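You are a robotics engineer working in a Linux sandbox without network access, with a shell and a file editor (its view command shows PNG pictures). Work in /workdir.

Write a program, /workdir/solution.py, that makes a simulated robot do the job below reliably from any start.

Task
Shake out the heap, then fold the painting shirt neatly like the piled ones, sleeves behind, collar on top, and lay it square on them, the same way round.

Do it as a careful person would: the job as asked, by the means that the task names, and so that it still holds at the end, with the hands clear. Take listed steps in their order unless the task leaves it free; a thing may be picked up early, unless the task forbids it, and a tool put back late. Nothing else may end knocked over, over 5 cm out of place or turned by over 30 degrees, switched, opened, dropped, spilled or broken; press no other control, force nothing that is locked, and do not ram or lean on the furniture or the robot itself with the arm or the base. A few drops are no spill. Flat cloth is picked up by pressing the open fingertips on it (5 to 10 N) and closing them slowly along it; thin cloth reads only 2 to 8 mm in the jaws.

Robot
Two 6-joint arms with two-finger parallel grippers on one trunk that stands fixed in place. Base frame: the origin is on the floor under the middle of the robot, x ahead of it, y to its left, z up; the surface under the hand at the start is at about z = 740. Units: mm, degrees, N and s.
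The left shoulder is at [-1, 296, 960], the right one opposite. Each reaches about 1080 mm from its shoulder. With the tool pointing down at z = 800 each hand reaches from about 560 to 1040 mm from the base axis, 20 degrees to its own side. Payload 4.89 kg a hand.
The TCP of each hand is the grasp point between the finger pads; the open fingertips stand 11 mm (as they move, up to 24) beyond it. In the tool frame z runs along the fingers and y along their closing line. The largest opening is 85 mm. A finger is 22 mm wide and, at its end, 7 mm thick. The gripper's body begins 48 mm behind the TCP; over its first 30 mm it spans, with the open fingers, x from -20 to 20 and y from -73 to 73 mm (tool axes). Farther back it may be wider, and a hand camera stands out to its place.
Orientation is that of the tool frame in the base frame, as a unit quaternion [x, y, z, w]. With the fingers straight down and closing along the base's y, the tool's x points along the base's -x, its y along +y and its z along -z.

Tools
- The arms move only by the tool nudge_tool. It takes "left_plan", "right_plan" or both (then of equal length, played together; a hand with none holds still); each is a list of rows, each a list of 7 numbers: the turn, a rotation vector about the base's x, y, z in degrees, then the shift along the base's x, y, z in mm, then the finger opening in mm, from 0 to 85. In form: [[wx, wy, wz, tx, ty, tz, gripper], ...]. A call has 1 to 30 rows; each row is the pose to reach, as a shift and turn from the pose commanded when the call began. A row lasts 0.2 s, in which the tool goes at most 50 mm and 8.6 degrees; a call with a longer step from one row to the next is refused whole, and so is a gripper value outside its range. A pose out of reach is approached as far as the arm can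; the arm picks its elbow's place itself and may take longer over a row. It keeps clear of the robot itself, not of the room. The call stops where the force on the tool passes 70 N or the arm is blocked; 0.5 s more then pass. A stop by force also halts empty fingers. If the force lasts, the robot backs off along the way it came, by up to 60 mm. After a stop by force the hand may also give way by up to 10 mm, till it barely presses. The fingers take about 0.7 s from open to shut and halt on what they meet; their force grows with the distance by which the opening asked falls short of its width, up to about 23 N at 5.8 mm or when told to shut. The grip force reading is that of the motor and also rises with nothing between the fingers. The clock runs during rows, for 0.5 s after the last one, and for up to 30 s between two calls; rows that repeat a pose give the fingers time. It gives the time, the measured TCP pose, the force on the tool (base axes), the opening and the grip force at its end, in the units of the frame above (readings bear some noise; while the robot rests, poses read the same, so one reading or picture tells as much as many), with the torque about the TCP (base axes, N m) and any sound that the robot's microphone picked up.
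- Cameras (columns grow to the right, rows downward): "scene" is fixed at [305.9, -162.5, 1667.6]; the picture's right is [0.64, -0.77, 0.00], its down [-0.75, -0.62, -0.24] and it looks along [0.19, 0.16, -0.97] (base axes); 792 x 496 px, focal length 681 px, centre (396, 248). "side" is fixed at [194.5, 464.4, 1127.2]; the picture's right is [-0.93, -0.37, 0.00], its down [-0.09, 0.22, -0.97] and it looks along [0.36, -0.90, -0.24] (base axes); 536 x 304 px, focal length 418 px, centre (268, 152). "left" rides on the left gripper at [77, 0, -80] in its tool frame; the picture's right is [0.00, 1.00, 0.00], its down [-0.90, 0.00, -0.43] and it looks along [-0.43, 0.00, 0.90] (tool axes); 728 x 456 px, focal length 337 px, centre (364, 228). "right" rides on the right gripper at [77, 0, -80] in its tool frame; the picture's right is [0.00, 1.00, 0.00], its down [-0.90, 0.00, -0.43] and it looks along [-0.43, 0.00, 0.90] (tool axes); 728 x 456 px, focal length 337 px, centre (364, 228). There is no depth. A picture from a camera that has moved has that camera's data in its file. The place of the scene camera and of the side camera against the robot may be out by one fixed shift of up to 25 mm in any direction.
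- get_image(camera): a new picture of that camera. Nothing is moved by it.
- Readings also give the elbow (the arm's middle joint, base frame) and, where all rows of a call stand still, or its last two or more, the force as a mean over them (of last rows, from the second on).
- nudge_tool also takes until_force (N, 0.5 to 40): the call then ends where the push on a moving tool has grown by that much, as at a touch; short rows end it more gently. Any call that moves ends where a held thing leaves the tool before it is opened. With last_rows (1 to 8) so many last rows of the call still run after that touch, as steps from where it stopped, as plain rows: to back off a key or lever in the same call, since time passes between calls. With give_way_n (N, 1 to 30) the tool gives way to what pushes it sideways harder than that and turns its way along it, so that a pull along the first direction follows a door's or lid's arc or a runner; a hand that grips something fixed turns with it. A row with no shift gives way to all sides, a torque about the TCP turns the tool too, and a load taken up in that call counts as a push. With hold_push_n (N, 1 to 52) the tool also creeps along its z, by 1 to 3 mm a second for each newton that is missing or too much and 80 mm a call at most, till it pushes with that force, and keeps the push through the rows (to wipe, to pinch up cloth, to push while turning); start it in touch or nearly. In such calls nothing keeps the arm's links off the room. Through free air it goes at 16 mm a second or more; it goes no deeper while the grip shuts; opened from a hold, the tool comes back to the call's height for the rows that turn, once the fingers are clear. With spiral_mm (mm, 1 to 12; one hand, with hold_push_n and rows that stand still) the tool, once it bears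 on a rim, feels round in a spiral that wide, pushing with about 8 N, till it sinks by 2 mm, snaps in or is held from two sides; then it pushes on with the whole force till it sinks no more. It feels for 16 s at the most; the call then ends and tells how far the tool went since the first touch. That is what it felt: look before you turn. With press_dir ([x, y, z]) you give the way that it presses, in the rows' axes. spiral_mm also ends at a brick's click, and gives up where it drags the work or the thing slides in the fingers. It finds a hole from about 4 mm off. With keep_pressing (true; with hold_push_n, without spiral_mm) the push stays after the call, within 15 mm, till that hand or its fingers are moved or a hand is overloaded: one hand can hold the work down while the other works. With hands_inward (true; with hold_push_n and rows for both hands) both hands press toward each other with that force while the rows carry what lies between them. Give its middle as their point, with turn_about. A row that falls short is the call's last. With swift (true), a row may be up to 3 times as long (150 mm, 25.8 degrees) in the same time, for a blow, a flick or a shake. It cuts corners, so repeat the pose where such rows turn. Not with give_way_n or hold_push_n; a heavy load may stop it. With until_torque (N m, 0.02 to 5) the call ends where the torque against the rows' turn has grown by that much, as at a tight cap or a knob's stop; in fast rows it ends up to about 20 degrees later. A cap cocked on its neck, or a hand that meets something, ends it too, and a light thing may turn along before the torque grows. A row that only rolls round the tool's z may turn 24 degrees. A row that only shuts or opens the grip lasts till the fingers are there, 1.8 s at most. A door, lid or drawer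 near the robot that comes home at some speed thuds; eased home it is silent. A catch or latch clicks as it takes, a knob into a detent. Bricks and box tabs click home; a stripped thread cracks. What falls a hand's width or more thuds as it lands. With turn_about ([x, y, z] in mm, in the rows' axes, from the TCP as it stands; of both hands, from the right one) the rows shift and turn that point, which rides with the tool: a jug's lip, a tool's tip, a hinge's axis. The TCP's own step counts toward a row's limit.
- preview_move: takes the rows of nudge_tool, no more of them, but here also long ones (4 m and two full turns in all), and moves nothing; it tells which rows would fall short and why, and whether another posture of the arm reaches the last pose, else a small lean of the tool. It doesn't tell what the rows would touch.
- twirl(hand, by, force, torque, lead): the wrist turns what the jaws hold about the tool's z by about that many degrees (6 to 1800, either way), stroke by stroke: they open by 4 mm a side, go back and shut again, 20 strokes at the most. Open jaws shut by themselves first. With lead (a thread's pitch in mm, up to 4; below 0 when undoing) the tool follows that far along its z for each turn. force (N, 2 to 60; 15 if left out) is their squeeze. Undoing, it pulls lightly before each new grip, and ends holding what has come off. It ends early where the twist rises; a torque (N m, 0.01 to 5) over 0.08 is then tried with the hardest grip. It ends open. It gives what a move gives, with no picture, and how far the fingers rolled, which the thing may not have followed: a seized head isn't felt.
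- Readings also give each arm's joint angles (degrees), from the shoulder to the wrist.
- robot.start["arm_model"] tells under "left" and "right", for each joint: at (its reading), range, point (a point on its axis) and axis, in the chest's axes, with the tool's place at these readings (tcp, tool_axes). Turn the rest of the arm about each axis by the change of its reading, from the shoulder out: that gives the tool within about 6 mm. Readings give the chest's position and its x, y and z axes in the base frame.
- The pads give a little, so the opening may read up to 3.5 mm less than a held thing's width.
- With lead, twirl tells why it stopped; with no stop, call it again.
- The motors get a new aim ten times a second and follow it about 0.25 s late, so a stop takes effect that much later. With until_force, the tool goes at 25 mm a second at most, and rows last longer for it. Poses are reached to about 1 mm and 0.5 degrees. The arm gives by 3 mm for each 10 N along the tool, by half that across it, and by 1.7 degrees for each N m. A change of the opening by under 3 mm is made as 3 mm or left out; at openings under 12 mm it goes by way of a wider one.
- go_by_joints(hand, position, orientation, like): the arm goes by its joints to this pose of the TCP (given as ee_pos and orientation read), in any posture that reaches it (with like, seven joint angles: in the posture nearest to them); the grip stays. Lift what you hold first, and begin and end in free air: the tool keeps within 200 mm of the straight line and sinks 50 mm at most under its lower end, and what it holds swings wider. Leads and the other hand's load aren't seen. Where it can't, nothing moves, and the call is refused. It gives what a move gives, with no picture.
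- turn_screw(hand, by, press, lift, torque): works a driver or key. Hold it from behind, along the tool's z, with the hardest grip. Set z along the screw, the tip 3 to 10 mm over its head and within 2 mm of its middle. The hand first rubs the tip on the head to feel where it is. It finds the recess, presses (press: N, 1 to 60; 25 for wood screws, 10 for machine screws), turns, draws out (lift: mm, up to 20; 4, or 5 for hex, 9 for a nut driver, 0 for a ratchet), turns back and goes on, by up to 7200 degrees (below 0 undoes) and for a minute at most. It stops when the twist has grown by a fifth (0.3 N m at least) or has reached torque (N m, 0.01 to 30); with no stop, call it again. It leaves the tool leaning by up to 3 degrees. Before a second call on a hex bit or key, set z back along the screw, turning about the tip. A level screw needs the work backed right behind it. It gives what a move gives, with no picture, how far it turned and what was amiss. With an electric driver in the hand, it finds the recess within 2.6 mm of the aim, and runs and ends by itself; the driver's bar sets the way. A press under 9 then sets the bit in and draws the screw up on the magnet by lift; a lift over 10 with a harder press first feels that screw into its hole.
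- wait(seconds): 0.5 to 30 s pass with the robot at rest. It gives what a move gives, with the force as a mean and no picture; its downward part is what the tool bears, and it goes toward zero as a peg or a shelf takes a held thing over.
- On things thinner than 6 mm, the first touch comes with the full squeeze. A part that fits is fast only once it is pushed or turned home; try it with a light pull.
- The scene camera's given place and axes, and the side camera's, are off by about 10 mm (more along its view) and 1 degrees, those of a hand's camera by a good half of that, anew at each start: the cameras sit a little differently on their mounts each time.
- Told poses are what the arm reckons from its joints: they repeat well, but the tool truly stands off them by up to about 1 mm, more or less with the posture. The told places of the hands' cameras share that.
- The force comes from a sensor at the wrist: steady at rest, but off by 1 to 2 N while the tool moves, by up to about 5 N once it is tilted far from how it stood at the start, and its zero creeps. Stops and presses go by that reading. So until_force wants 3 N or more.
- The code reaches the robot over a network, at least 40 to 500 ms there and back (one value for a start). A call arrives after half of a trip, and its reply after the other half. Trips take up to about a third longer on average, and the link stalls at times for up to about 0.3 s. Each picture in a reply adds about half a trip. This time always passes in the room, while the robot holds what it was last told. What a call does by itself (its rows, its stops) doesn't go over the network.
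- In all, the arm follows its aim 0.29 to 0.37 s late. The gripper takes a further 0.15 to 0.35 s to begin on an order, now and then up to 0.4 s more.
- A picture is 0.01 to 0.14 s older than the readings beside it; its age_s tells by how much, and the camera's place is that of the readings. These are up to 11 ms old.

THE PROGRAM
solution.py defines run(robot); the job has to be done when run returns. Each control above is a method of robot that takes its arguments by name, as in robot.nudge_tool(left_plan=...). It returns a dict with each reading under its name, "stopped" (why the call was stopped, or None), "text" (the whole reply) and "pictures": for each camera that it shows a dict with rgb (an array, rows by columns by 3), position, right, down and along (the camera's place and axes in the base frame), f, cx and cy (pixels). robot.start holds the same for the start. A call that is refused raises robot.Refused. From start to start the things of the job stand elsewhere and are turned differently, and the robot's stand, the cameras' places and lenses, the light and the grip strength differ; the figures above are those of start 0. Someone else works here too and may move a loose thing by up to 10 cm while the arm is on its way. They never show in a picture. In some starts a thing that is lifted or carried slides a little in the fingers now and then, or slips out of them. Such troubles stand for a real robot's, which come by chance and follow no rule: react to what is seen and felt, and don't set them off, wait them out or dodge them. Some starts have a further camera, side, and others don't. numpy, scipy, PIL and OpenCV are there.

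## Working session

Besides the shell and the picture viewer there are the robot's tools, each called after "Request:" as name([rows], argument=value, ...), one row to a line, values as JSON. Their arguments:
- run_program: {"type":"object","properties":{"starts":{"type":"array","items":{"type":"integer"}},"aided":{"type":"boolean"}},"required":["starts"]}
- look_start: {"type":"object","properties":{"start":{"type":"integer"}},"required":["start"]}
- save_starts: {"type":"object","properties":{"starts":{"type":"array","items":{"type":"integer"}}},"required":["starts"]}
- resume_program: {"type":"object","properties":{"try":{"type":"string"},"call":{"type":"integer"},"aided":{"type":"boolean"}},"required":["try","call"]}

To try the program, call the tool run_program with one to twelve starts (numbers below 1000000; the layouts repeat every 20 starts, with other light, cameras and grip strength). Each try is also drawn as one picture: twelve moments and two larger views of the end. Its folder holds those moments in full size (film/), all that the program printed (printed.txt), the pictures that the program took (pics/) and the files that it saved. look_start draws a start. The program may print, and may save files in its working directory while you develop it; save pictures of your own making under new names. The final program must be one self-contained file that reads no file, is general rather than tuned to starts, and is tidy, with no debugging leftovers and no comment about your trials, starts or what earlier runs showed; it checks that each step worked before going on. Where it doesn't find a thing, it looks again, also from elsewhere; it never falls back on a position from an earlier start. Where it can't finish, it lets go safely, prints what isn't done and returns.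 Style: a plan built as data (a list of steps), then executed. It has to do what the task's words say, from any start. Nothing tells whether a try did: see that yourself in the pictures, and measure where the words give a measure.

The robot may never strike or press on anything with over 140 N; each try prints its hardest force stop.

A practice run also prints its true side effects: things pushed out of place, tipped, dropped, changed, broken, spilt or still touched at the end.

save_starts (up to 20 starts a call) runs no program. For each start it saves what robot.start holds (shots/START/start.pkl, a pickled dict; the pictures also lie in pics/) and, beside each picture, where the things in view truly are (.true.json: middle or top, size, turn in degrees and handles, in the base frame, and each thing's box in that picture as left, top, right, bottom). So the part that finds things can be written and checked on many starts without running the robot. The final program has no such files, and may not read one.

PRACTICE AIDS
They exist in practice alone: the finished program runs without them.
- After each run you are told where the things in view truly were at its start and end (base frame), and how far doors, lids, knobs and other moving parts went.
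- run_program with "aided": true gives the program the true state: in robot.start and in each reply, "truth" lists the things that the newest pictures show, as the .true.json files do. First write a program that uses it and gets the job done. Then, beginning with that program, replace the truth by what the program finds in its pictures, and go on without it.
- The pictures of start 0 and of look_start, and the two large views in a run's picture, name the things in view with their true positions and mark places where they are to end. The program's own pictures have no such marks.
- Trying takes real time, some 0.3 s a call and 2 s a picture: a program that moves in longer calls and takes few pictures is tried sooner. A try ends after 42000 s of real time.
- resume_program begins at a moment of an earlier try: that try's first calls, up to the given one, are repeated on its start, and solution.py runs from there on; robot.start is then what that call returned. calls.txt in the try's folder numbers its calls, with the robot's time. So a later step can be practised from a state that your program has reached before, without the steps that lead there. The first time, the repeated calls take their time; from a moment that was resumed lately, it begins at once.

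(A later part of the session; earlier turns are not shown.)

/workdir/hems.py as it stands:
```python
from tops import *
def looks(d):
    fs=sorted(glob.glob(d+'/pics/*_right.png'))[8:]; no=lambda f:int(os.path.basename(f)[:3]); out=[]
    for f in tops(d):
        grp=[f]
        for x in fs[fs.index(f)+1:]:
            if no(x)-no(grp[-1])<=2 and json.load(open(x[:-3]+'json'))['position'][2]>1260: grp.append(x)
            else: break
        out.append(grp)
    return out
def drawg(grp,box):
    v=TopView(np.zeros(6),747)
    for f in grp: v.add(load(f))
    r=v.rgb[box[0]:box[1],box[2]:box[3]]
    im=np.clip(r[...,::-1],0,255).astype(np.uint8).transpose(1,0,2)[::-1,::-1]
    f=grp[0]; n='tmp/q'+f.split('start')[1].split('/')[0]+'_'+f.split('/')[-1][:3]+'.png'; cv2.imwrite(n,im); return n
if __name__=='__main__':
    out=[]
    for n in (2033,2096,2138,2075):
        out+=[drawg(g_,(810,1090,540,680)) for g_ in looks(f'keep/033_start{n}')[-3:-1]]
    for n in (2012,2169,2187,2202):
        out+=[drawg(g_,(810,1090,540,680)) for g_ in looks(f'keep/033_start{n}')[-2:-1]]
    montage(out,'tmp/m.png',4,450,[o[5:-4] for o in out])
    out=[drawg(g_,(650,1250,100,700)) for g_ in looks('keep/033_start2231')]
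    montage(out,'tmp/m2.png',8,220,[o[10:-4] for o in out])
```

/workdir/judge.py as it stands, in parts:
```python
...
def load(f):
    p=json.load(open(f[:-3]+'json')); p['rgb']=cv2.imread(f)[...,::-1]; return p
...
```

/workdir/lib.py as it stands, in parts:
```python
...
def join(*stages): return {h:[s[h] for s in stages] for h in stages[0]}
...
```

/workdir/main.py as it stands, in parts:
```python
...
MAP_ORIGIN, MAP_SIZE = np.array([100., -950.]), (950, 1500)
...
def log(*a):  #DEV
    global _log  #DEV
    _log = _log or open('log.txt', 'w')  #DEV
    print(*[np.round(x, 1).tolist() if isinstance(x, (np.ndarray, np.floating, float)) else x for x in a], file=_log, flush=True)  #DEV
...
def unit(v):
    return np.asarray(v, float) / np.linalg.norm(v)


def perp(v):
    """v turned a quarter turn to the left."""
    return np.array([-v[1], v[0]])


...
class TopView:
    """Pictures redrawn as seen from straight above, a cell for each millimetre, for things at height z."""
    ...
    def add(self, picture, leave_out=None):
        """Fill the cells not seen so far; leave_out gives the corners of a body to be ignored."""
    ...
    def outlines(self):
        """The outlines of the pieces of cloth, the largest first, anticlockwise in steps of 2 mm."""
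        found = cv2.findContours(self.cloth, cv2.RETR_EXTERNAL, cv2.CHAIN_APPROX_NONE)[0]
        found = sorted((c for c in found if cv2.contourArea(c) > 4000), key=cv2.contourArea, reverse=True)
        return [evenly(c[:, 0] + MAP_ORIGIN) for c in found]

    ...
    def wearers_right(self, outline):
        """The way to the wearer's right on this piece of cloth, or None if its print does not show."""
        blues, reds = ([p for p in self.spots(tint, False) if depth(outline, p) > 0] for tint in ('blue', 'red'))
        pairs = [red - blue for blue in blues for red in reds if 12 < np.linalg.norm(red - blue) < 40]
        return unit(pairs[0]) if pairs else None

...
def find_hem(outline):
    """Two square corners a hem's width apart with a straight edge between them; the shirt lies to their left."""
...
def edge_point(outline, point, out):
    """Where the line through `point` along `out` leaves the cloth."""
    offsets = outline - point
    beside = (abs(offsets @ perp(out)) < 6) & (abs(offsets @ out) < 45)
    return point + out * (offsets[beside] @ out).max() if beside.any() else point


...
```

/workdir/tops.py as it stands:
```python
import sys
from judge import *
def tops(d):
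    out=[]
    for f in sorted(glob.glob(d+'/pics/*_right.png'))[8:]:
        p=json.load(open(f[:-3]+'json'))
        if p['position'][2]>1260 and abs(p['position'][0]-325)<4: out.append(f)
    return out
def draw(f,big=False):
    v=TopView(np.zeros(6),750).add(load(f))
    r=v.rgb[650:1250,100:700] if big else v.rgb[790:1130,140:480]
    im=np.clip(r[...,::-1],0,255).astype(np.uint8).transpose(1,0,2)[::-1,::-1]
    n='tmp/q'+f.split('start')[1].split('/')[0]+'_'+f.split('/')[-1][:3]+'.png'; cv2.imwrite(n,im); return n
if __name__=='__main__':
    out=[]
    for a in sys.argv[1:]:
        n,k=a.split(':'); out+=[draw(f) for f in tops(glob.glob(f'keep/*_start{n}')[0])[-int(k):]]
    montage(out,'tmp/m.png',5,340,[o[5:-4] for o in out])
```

View /workdir/tmp/m.png

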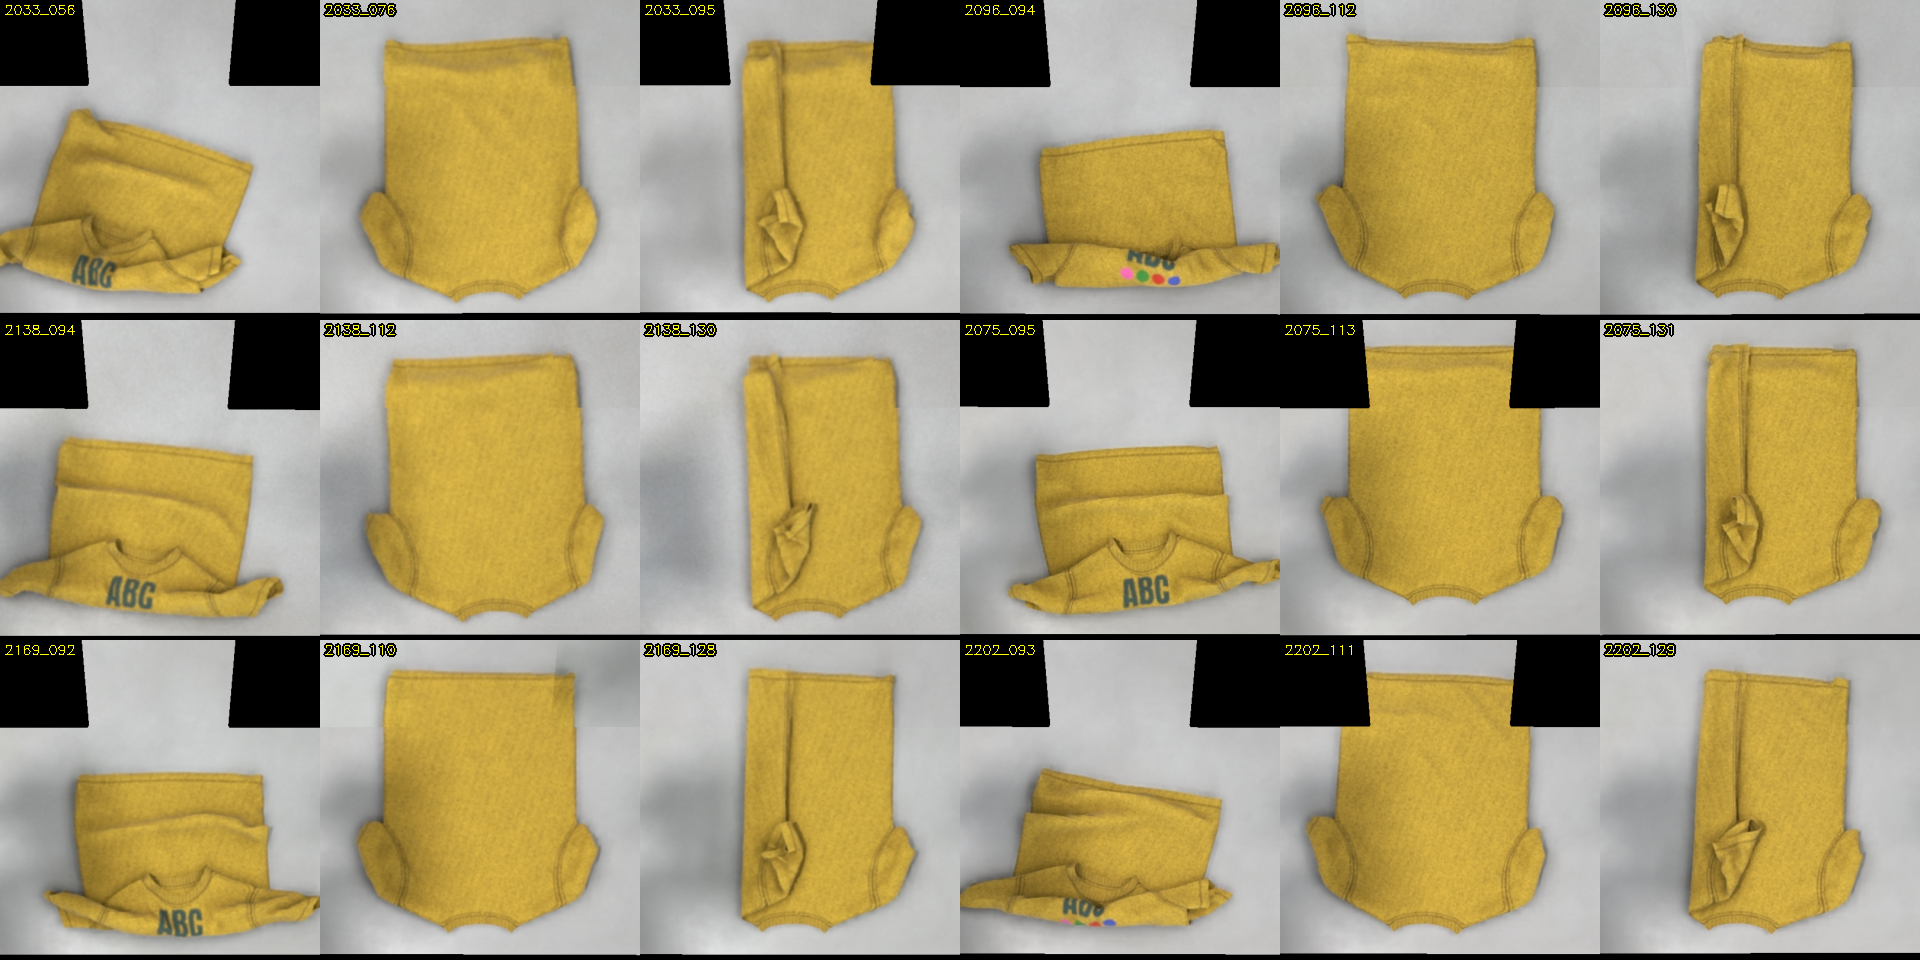

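```bash
cd /workdir && cat > t_band.py <<'EOF'
from hems import *
def f(d):
    res=[]
    for grp in looks(d):
        v=TopView(np.zeros(6),745)
        for x in grp: v.add(load(x))
        v.cloth[:700]=0
        o=v.outlines()[0]; A=cv2.contourArea(o.astype(np.float32)); L=np.ptp(o[:,0]); W=np.ptp(o[:,1])
        hem=find_hem(o) if L>415 and W>360 else None
        if hem is not None and v.wearers_right(o) is None:
            up=perp(unit(hem[1]-hem[0])); prof=[]
            for t in np.linspace(.08,.92,29):
                e=edge_point(o,hem[0]+(hem[1]-hem[0])*t,-up)
                c=(e+up*np.arange(4,84)[:,None]-MAP_ORIGIN).round().astype(int); prof.append(v.rgb[c[:,1],c[:,0],0])
            P=np.array(prof); P=P/np.median(P[:,56:],1)[:,None]
            res.append('flat '+' '.join(f'{x:3.0f}' for x in 100*P.mean(0).reshape(-1,4).mean(1)[:13]-100))
        elif L>400 and W<230: res.append(f'long {L:.0f}')
        elif 200<L<270 and W<240 and A>34000: res.append(f'half {L:.0f}')
    return d[-4:]+' '+' | '.join(res)
with Pool(2) as p: print('\n'.join(p.map(f,sorted(glob.glob('keep/03*')))))
EOF
python3 t_band.py; python3 - <<'EOF'
import glob,re,numpy as np
R=[]
for d in sorted(glob.glob('runs/029_*')+glob.glob('runs/03[01]_*')):
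    T=open(d+'/log.txt').read()
    for seg in T.split('== lay the shirt on the pile')[1:]:
        if 'stacked' not in seg or 'TROUBLE' in seg[:seg.index('stacked')]: continue
        L=[l for l in seg.split('==')[0].splitlines() if l.startswith('[')]
        g=[list(map(float,re.findall(r' g([\d.]+)',l))) for l in L]
        du,dv,turn,_=eval(re.search(r'stacked (\[[^]]*\])',seg)[1]); o=eval(re.search(r'stacked \[[^]]*\] (\[[^]]*\])',seg)[1])
        z=[int(x) for x in re.findall(r' [lr]:\[-?\d+, -?\d+, (\d+)',L[0])]
        R.append([du,dv,turn,o[1],*g[0],*g[1],*z])
R=np.array(R); np.set_printoptions(precision=2,suppress=True,linewidth=150)
print(len(R),'cols: gL gR tautL tautR zL zR'); C=np.corrcoef(R.T)
for i,n in enumerate(('du','dv','turn','umax')):
    A=np.c_[R[:,6:8]-6.8,np.ones(len(R))]; c=np.linalg.lstsq(A,R[:,i],rcond=None)[0]
    print(n,C[i,4:],'fit',c,'std',R[:,i].std().round(1),(R[:,i]-A@c).std().round(1))
EOF
```

```text
1000 flat  -4  -0   1   1   1   1   1   2   2   1   1   0   0 | long 442 | long 439 | half 260
1021 flat  -5  -4  -3  -0  -1  -1  -1  -1  -1  -0  -1  -1  -0 | long 451 | half 237
1042 flat  -2  -5  -8   1   1  -1  -1  -1  -0  -0  -0   0   0 | long 442 | half 240
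1063 flat  -8  -8  -4  -3  -2  -2  -3  -4  -5  -7  -7  -5  -0 | long 438 | half 229
1084 flat  -5  -7  -0   2   1   0   0   0   0   0   0   0   0 | long 437 | half 234
1105 flat  -3  -6  -8  -4  -4  -4  -4  -5  -5  -5  -5  -5  -4 | long 440 | half 237
1126 flat  -8 -11  -5  -5  -8  -8  -5  -2  -0   1   1   1   1 | long 446 | half 237
1147 flat   2   0  -9  -4  -1  -1  -1  -0   1   1   0   0   0 | long 445 | half 237
1168 flat   1  -2  -9  -3  -2  -2  -1  -0   0   1   1   1   1 | long 444 | half 243
1189 flat  -1   2   2   2   2   2   2   2   2   2   1   1   0 | long 441 | half 232
1210 flat  -1  -3  -8  -4  -3  -3  -2  -1   0   1   1   1   1 | long 455 | half 241
1231 flat  -4  -4  -5  -1  -1  -1  -1  -0   0   0  -0   0   0 | long 452 | half 246
2012 flat  -9  -2  -0  -2  -3  -3  -2  -1  -0  -0   1   0   0 | long 446 | half 229
2033 flat -10 -14 -15 -13 -13 -13 -12 -12 -10  -7  -3  -1   1 | long 438 | long 438 | half 255
2054 flat -11  -2   1   3   3   3   2   2   1  -0   0   0   0 | long 452 | half 242
2075 flat  -7 -14  -8  -5  -8  -9  -9  -7  -3   1   3   2   2 | long 447 | long 443 | half 236
2096 flat -12 -12  -5  -1   3   4   3   2   2   1   0   0   0 | long 443 | long 446 | half 247
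2117 long 436 | half 232 | half 223
2138 flat  -7  -9 -11  -9  -9  -8  -6  -4  -2  -0   1   1   1 | long 456 | long 449 | half 257
2159 flat  -3   0   1   1   1   0  -0  -0  -1  -1  -1  -0  -1 | long 447 | half 245
2169 flat  -8  -7  -1   0  -1  -1  -1  -0  -0  -1  -0   0   0 | long 443 | half 234
2187 flat  -1  -5  -5   1   1   0  -0  -0   0   0   0   0   0 | long 443 | half 232
2202 flat  -6 -14  -3  -0   0   0   0  -1  -1  -1  -1  -1  -2 | long 442 | half 230
2231 flat  -3  -5  -4   1   0  -0   0   0  -0   0   0   0   0 | long 440 | half 239 | flat  -5  -8  -2   1  -0  -1  -0  -0   0  -0   0   0   0 | flat   0  -3  -7  -2  -1  -2  -1  -1  -0   0   0   1   0 | long 441 | half 240
37 cols: gL gR tautL tautR zL zR
du [-0.5   0.1  -0.7  -0.03 -0.55  0.08] fit [ -4.18  -0.66 155.22] std 5.8 4.2
dv [ 0.3   0.16  0.36  0.09  0.2  -0.23] fit [2.11 1.1  2.25] std 5.6 5.2
turn [-0.47  0.05 -0.53  0.   -0.19  0.09] fit [-1.61 -0.12 -0.23] std 2.9 2.5
umax [-0.27  0.29 -0.28  0.1  -0.21  0.07] fit [ -1.49   0.83 223.6 ] std 5.2 4.9
```

```bash
cd /workdir && wc -l main.py solution.py && sed -n 1,420p main.py
```

```text
  1136 main.py
  1073 solution.py
  2209 total
"""Shake out a heaped T-shirt, fold it like the piled ones and lay it on them.

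The shirt is spread face down, folded on the table and turned face up as it is laid on the pile.
All looking is done with the right hand's camera. The steps are listed in PLAN, at the end.
Lengths are in mm and angles in degrees, in the robot's base frame.
"""
from contextlib import suppress

import cv2
import numpy as np
from scipy import ndimage
from scipy.optimize import least_squares
from scipy.spatial.transform import Rotation

HANDS = ('left', 'right')
SIDE = {'left': 1, 'right': -1}
CAMERAS_OUT = {'left': -90, 'right': 90}    # yaws of two hands side by side that close along x
X, Y, Z = np.eye(3)
AHEAD = X[:2]
DOWN = Rotation.from_quat([0, 1, 0, 0])
TABLE = 741.0                       # height of the table top
TIP = 24.0                          # shut fingertips beyond the TCP
CAMERA = np.array([77, 0, -80 - TIP])   # hand camera from the fingertips, tool axes

# The garment. u runs from the tips of the neck toward the hem, v across from the middle.
LENGTH, HEM_WIDTH = 437, 312
FOLDED_LENGTH, FOLDED_WIDTH = 229, 189
DOTS_U = 155.5                      # the row of dots in the print
DOTS = ('pink', 'green', 'red', 'blue')     # from the wearer's right to left

MAP_ORIGIN, MAP_SIZE = np.array([100., -950.]), (950, 1500)
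HEM_X = 718                         # both arms reach all of a shirt whose hem lies here


class Trouble(Exception):
    """A step did not work out."""


class Missed(Trouble):
    """The fingers shut without the cloth, which lies as it lay."""


_log = None  #DEV
def log(*a):  #DEV
    global _log  #DEV
    _log = _log or open('log.txt', 'w')  #DEV
    print(*[np.round(x, 1).tolist() if isinstance(x, (np.ndarray, np.floating, float)) else x for x in a], file=_log, flush=True)  #DEV
# ---------------------------------------------------------------- plane geometry

def unit(v):
    return np.asarray(v, float) / np.linalg.norm(v)


def perp(v):
    """v turned a quarter turn to the left."""
    return np.array([-v[1], v[0]])


def heading(v):
    return np.degrees(np.arctan2(v[1], v[0]))


def toward(angle):
    return np.array([np.cos(np.radians(angle)), np.sin(np.radians(angle))])


def wrap(angle, about=0, period=360):
    return (angle - about + period / 2) % period - period / 2 + about


class Frame:
    """Places (u, v) on a shirt whose collar points along `up`; v grows to the robot's left."""

    def __init__(self, origin, up):
        self.origin, self.up = origin, unit(up)
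        self.across = perp(self.up) * np.sign(self.up[0])

    def at(self, u, v):
        return self.origin - self.up * u + self.across * v

    def of(self, points):
        return np.stack([(self.origin - points) @ self.up, (points - self.origin) @ self.across], -1)

    def slid(self, distance, turn):
        """The frame of a pile that has slid to the left, turning as much of `turn` as so long a push can give."""
        turn = np.clip(turn, -abs(distance) / 5.5, abs(distance) / 5.5)
        middle = self.at(FOLDED_LENGTH / 2, 0) + toward(heading(self.across) + turn / 2) * distance
        up = toward(heading(self.up) + turn)
        return Frame(middle + up * FOLDED_LENGTH / 2, up)


# ---------------------------------------------------------------- hand poses
# A pose is [x, y, z of the fingertips, yaw, lean x, lean y, opening]. At yaw 0 the fingers close
# along y; the lean is a vector, in degrees, toward the side to which the hand's body tilts.

def pose(xy, z, yaw=0, lean=(0, 0), opening=0):
    return np.array([*xy, z, yaw, *lean, opening], float)


def rotation(p):
    tilt = Rotation.from_rotvec([-p[5], p[4], 0], degrees=True)
    return tilt * Rotation.from_euler('z', p[3], degrees=True) * DOWN


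def yaw_and_lean(turn, yaw_near):
    body = -turn.apply(Z)
    lean = toward(heading(body)) * np.degrees(np.arccos(np.clip(body[2], -1, 1)))
    upright = Rotation.from_rotvec([lean[1], -lean[0], 0], degrees=True) * turn * DOWN.inv()
    return wrap(upright.as_rotvec(degrees=True)[2], yaw_near), lean


def changed(p, shift=(0, 0), rise=0, xy=None, z=None, yaw=None, lean=None, opening=None):
    q = p.copy()
    q[:3] += [*shift, rise]
    for part, value in ((slice(0, 2), xy), (2, z), (3, yaw), (slice(4, 6), lean), (6, opening)):
        if value is not None:
            q[part] = value
    return q


def undercut(p):
    """How far the lowest corner of the fingers lies below the pose's point."""
    turn = rotation(p)
    return 11 * abs(turn.apply(X)[2]) + (p[6] / 2 + 3) * abs(turn.apply(Y)[2])


def edge_pose(xy, z, out, lean, yaw_near, opening=0):
    """A hand that leans toward `out` and closes along it, as for taking an edge."""
    return pose(xy, z, wrap(heading(out) + 90, yaw_near, 180), out * lean, opening)


def steep(p):
    """Steep fingers jam if they slide or shut while they press on the bare table."""
    return np.linalg.norm(p[4:6]) < 29


def run_up(p, slide):
    """From where a hand slides in under an edge."""
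    return toward(heading(p[4:6])) * (0 if steep(p) else slide)


def shutting_way(p):
    """Fingers grow longer as they shut, so steep ones are first lifted just clear of what they press on."""
    lift = max(1.5, 3 - undercut(p) + undercut(changed(p, opening=0))) if steep(p) else 0
    return [changed(p, rise=lift)] * 2 + [changed(p, rise=lift, opening=0)]


def holding_pose(hand, xy, z, forward, pitch=0, splay=0, rolls=CAMERAS_OUT):
    """One of two hands that hold an edge side by side, pitched toward `forward` and splayed outward."""
    turn = Rotation.from_euler('ZYX', [heading(forward), pitch, -SIDE[hand] * splay], degrees=True)
    turn = turn * Rotation.from_euler('z', rolls[hand], degrees=True) * DOWN
    return pose(xy, z, *yaw_and_lean(turn, heading(forward) + rolls[hand]))


def abreast(middle, z, width, rolls, forward=AHEAD, pitch=0):
    return {h: holding_pose(h, middle + perp(forward) * SIDE[h] * width / 2, z, forward, pitch, 0, rolls)
            for h in HANDS}


def rolls_for(first_turn, last_turn=0):
    """Which way round the hands take an edge, so that their wrists can follow as the pair turns."""
    mean = (first_turn + last_turn) / 2
    return CAMERAS_OUT if abs(mean) < 20 else dict.fromkeys(HANDS, -90 * np.sign(mean))


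def one_after_another(*stages):
    return {h: [stage[h] for stage in stages] for h in stages[0]}


def nearer_in_line(poses):
    """The hand that is nearer the robot, if the other one stands beyond it."""
    dx, dy = poses['left'][:2] - poses['right'][:2]
    return ('right' if dx > 0 else 'left') if abs(dx) > abs(dy) else None


def eye_pose(place, yaw=0, lean=(0, 0)):
    """The pose that puts the hand's camera at `place`."""
    p = pose(place[:2], place[2], yaw, lean, 85)
    p[:3] -= rotation(p).apply(CAMERA)
    return p


def arch(start, end, height):
    """The way of an edge that is folded over."""
    shares = (.33, .62, .9, 1, .9, .62, .33, 0)
    return [changed(start + (end - start) * i / 8, rise=height * share) for i, share in enumerate(shares, 1)]


def release_way(p):
    """Open, draw the fingers off the cloth the way they lean, and lift them."""
    q = changed(p, opening=24)
    q[2] += undercut(q) - undercut(p)
    return [q, q, q] + [changed(q, q[4:6] * .65, rise, lean=q[4:6] * [share, 1])
                        for rise, share in ((6, 1), (40, .8), (90, .6))]


def with_release(ways):
    return {h: way + release_way(way[-1])[3:] for h, way in ways.items()}


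PARKED = {'left': pose((430, 370), 980, opening=85), 'right': pose((430, -420), 1000, opening=85)}


# ---------------------------------------------------------------- the arms

class Arms:
    """Moves the hands along ways: {hand: pose or list of poses}."""

    def __init__(self, robot):
        self.robot, self.reading = robot, robot.start
        self.opening = {h: 0 if self.width(h) < 11 else min(85, self.width(h)) for h in HANDS}

    def width(self, hand):
        return self.reading[hand + '_grip_width']

    def pose(self, hand):
        turn = Rotation.from_quat(self.reading[hand + '_orientation'])
        joints = self.reading[hand + '_joint angles']
        tip = self.reading[hand + '_ee_pos'] + turn.apply(Z) * TIP
        return pose(tip[:2], tip[2], *yaw_and_lean(turn, SIDE[hand] * (joints[6] - joints[0])), self.opening[hand])

    def gap(self):
        return np.linalg.norm(self.pose('left')[:2] - self.pose('right')[:2])

    def plans(self, ways):
        plans = {}
        for hand, way in ways.items():
            back = Rotation.from_quat(self.reading[hand + '_orientation']).inv()
            plans[hand + '_plan'] = [
                [*(rotation(p) * back).as_rotvec(degrees=True).tolist(),
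                 *(p[:3] - rotation(p).apply(Z) * TIP - self.reading[hand + '_ee_pos']).tolist(), float(p[6])]
                for p in np.atleast_2d(way)]
        return plans

    def rows(self, ways, step, turn):
        """The ways cut into rows that are no longer than step and turn."""
        ways = np.stack([np.r_[[self.pose(h)], np.atleast_2d(way)] for h, way in ways.items()], 1)
        rows = []
        for start, end in zip(ways, ways[1:]):
            change = end - start
            angle = np.linalg.norm(change[:, 3:6], axis=1)
            length = np.linalg.norm(change[:, :3], axis=1) + np.radians(angle) * TIP
            count = int(np.ceil(max(1, length.max() / step, angle.max() / turn)))
            rows += [np.c_[(start + change * i / count)[:, :6], end[:, 6]] for i in range(1, count + 1)]
        return np.array(rows)

    def move(self, ways, step=45, turn=8, rest=0, **options):
        """Follow the ways. True if until_force ended the move; any other stop is Trouble."""
        rows = self.rows(ways, step, turn)
        rows = np.r_[rows, np.repeat(rows[-1:], rest, 0)]
        calls = max(np.ceil(len(rows) / 30), np.ceil(np.ptp(rows[..., 3], axis=0).max() / 140))
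        for part in np.array_split(rows, calls):
            ways = dict(zip(ways, part.swapaxes(0, 1)))
            self.reading = self.robot.nudge_tool(**self.plans(ways), **options)
            self.opening.update({h: way[-1, 6] for h, way in ways.items()})
            stopped = self.reading.get('stopped')
            if stopped and 'until_force' in options and 'as much as was asked' in stopped:
                return True
            if stopped and 'left the tool' in stopped and all(self.opening[h] for h in ways):
                self.say('STUCK')  #DEV
                self.move({h: way[-1] for h, way in ways.items()})      # cloth only clung to open fingers
            elif stopped:
                self.say('STOPPED')  #DEV
                raise Trouble(stopped)
            for hand, way in ways.items():
                miss = self.pose(hand) - way[-1]
                if 'hold_push_n' not in options and max(np.linalg.norm(miss[:3]) / 2, np.linalg.norm(miss[3:6])) > 6:
                    self.say('SHORT'); log(way[-1], self.reading['text'][-900:])  #DEV
                    raise Trouble(f'the {hand} hand fell short')
        return False

    def fly(self, **ways):
        """A quick move of empty hands."""
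        self.move(ways, step=80, turn=20, rest=1, swift=True)

    def reaches(self, ways):
        text = self.robot.preview_move(**self.plans(ways))['text']
        if 'short' in text: log('   preview', text[:150])  #DEV
        return 'short' not in text

    def first_in_reach(self, choices, ways_of):
        for choice in choices:
            if self.reaches(ways_of(choice)):
                log('   choice', choice)  #DEV
                return choice
        raise Trouble('the cloth is out of reach')

    def pinch(self, grips, slide, least):
        """Press the open fingers down `slide` short of grips, slide them there and shut them on `least` or more."""
        self.move({h: [changed(p, run_up(p, slide), undercut(p) + rise) for rise in (35, 4)] for h, p in grips.items()})
        ways = {h: [changed(self.pose(h), -run_up(p, slide) * share) for share in (0, 0, 0, .33, .67, 1)]
                for h, p in grips.items()}
        if any(map(steep, grips.values())):
            self.move(ways, rest=4, hold_push_n=5, press_dir=[0, 0, -1])
            log('      settled', *[f"{self.pose(h)[2]:.1f} {self.reading[h+'_wrist_force'][2]}" for h in grips])  #DEV
            self.move({h: shutting_way(self.pose(h)) for h in grips}, rest=2)
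        else:
            self.move({h: way + [changed(way[-1], opening=0)] for h, way in ways.items()},
                      hold_push_n=7, press_dir=[0, 0, -1])
        self.say('pinched')  #DEV
        if min(map(self.width, grips)) < least:
            raise Missed('the fingers missed the cloth')

    def holding(self):
        return [h for h in HANDS if self.opening[h] == 0 and self.width(h) > .5]

    def check_hold(self, least=.6):
        if min(map(self.width, HANDS)) < least:
            raise Trouble('the cloth slipped out of the fingers')

    def release(self, hands=HANDS):
        if min(self.pose(h)[2] for h in hands) < TABLE + 7:
            self.move({h: changed(self.pose(h), rise=7) for h in hands})
        self.move({h: release_way(self.pose(h)) for h in hands})

    def picture(self):
        reply = self.robot.get_image(camera='right')
        for t in reply.get('truth') or []:  #DEV
            if 'own_corners' in t and t['top_z'] != 851: log('   truth', *[np.array(t[k]).astype(int).tolist() for k in ('own_corners', 'neck')], t['lies_open'], t['top_z'])  #DEV
        return reply['pictures']['right']
    def say(self, tag):  #DEV
        l = self.reading  #DEV
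        log(f"[{tag}] t={l['time']} {(l.get('stopped') or '')[:90]}", *[f"{h[0]}:{np.round(self.pose(h)[:6]).astype(int).tolist()} F{l[h+'_wrist_force']} g{self.width(h)}" for h in HANDS])  #DEV


# ---------------------------------------------------------------- seeing

def camera(picture, mount):
    """Place and axes of the camera; mount is the error of the told ones (shift, then turn)."""
    axes = np.array([picture[k] for k in ('right', 'down', 'along')], float).T
    return picture['position'] + axes @ mount[:3], axes @ Rotation.from_rotvec(mount[3:], degrees=True).as_matrix()


def lens(picture):
    return np.array([[picture['f'], 0, picture['cx'] - .5], [0, picture['f'], picture['cy'] - .5], [0, 0, 1]])


def project(picture, mount, points):
    place, axes = camera(picture, mount)
    rays = (points - place) @ axes @ lens(picture).T
    return rays[..., :2] / rays[..., 2:]


def fit_mount(sights, points):
    """The mount error and the points' places that best explain (picture, pixels) pairs."""
    def misfit(v):
        pixels = [(project(picture, v[:6], v[6:].reshape(-1, 3)) - seen).ravel() for picture, seen in sights]
        return np.r_[np.concatenate(pixels) / .5, v[:3] / 6, v[3:6] / .6]

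    fit = least_squares(misfit, np.r_[np.zeros(6), points.ravel()], loss='soft_l1')
    return fit.x[:6], fit.x[6:].reshape(-1, 3), np.sqrt(np.mean(fit.fun[:-6] ** 2)) * .5


def disc(radius):
    return cv2.getStructuringElement(cv2.MORPH_ELLIPSE, (2 * radius + 1, 2 * radius + 1))


class TopView:
    """Pictures redrawn as seen from straight above, a cell for each millimetre, for things at height z."""

    def __init__(self, mount, z):
        self.mount, self.z = mount, z
        self.rgb = np.zeros((*MAP_SIZE[::-1], 3), np.float32)
        self.seen = np.zeros(MAP_SIZE[::-1], bool)

    def add(self, picture, leave_out=None):
        """Fill the cells not seen so far; leave_out gives the corners of a body to be ignored."""
        place, axes = camera(picture, self.mount)
        to_pixels = lens(picture) @ axes.T @ np.c_[X, Y, np.r_[MAP_ORIGIN, self.z] - place]

        def redraw(image):
            return cv2.warpPerspective(image, to_pixels, MAP_SIZE, flags=cv2.INTER_LINEAR | cv2.WARP_INVERSE_MAP)

        rgb = np.array(picture['rgb'], np.float32)[..., :3]
        grey = (rgb.min(2) > .7 * rgb.max(2)) & (rgb.max(2) > 70)
        if grey.any():
            rgb *= 180 / np.median(rgb[grey], 0)
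        rgb = cv2.GaussianBlur(redraw(rgb), (0, 0), .8)
        if leave_out is not None:
            shadow = place + (leave_out - place) * (self.z - place[2]) / (leave_out[:, 2:] - place[2])
            cv2.fillConvexPoly(rgb, cv2.convexHull((shadow[:, :2] - MAP_ORIGIN).astype(np.int32)), (180, 180, 180))
        rows, columns = np.indices(grey.shape)
        right, down = (columns - picture['cx']) / picture['f'], (rows - picture['cy']) / picture['f']
        past_fingers = (down < .09) | ((abs(right) < .2) & (down < .55))
        new = (cv2.erode(redraw(past_fingers.astype(np.float32)), disc(3)) > .99) & ~self.seen
        self.rgb[new] = rgb[new]
        self.seen |= new
        r, g, b = np.moveaxis(self.rgb, 2, 0)
        self.tints = {'pink': np.minimum(r - g, 3 * (b - .9 * g)) / (r + 20),
                      'green': (g - np.maximum(r, b)) / (g + 20),
                      'red': np.minimum(r - 1.6 * g, 1.5 * r - 3 * b) / (r + 20),
                      'blue': (b - np.maximum(r, g)) / (b + 20)}
        yellow = (b < .54 * r) & (g > .6 * r) & (g < 1.02 * r) & (r > 28)
        cloth = (yellow | (np.max(list(self.tints.values()), 0) > .15)).astype(np.uint8)
        self.cloth = cv2.morphologyEx(cv2.morphologyEx(cloth, cv2.MORPH_OPEN, disc(1)), cv2.MORPH_CLOSE, disc(2))
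        return self

    def outlines(self):
        """The outlines of the pieces of cloth, the largest first, anticlockwise in steps of 2 mm."""
        found = cv2.findContours(self.cloth, cv2.RETR_EXTERNAL, cv2.CHAIN_APPROX_NONE)[0]
        found = sorted((c for c in found if cv2.contourArea(c) > 4000), key=cv2.contourArea, reverse=True)
        return [evenly(c[:, 0] + MAP_ORIGIN) for c in found]

    def cut_off(self, outline):
        """The points of an outline that lie at the rim of what was seen."""
        columns, rows = (outline - MAP_ORIGIN).astype(int).T
        return outline[cv2.erode(self.seen.astype(np.uint8), disc(4))[rows, columns] == 0]

    def spots(self, tint, whole=True):
        """The middles of the dots of that tint; with whole false, also of dots that are partly hidden."""
        strength = self.tints[tint]
        labels = ndimage.label(strength > .12)[0]
        found = []
        for label, box in enumerate(ndimage.find_objects(labels), 1):
            spot = labels[box] == label
            weight = np.clip(strength[box] / np.percentile(strength[box][spot], 80) - .4, 0, .3) * spot
            size = (weight > 0).sum()
            if (150 < size < 700 and max(spot.shape) < 1.5 * min(spot.shape)) or (not whole and 40 < size < 700):
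                found.append(ndimage.center_of_mass(weight)[::-1] + MAP_ORIGIN + [box[1].start, box[0].start])
        return found
```

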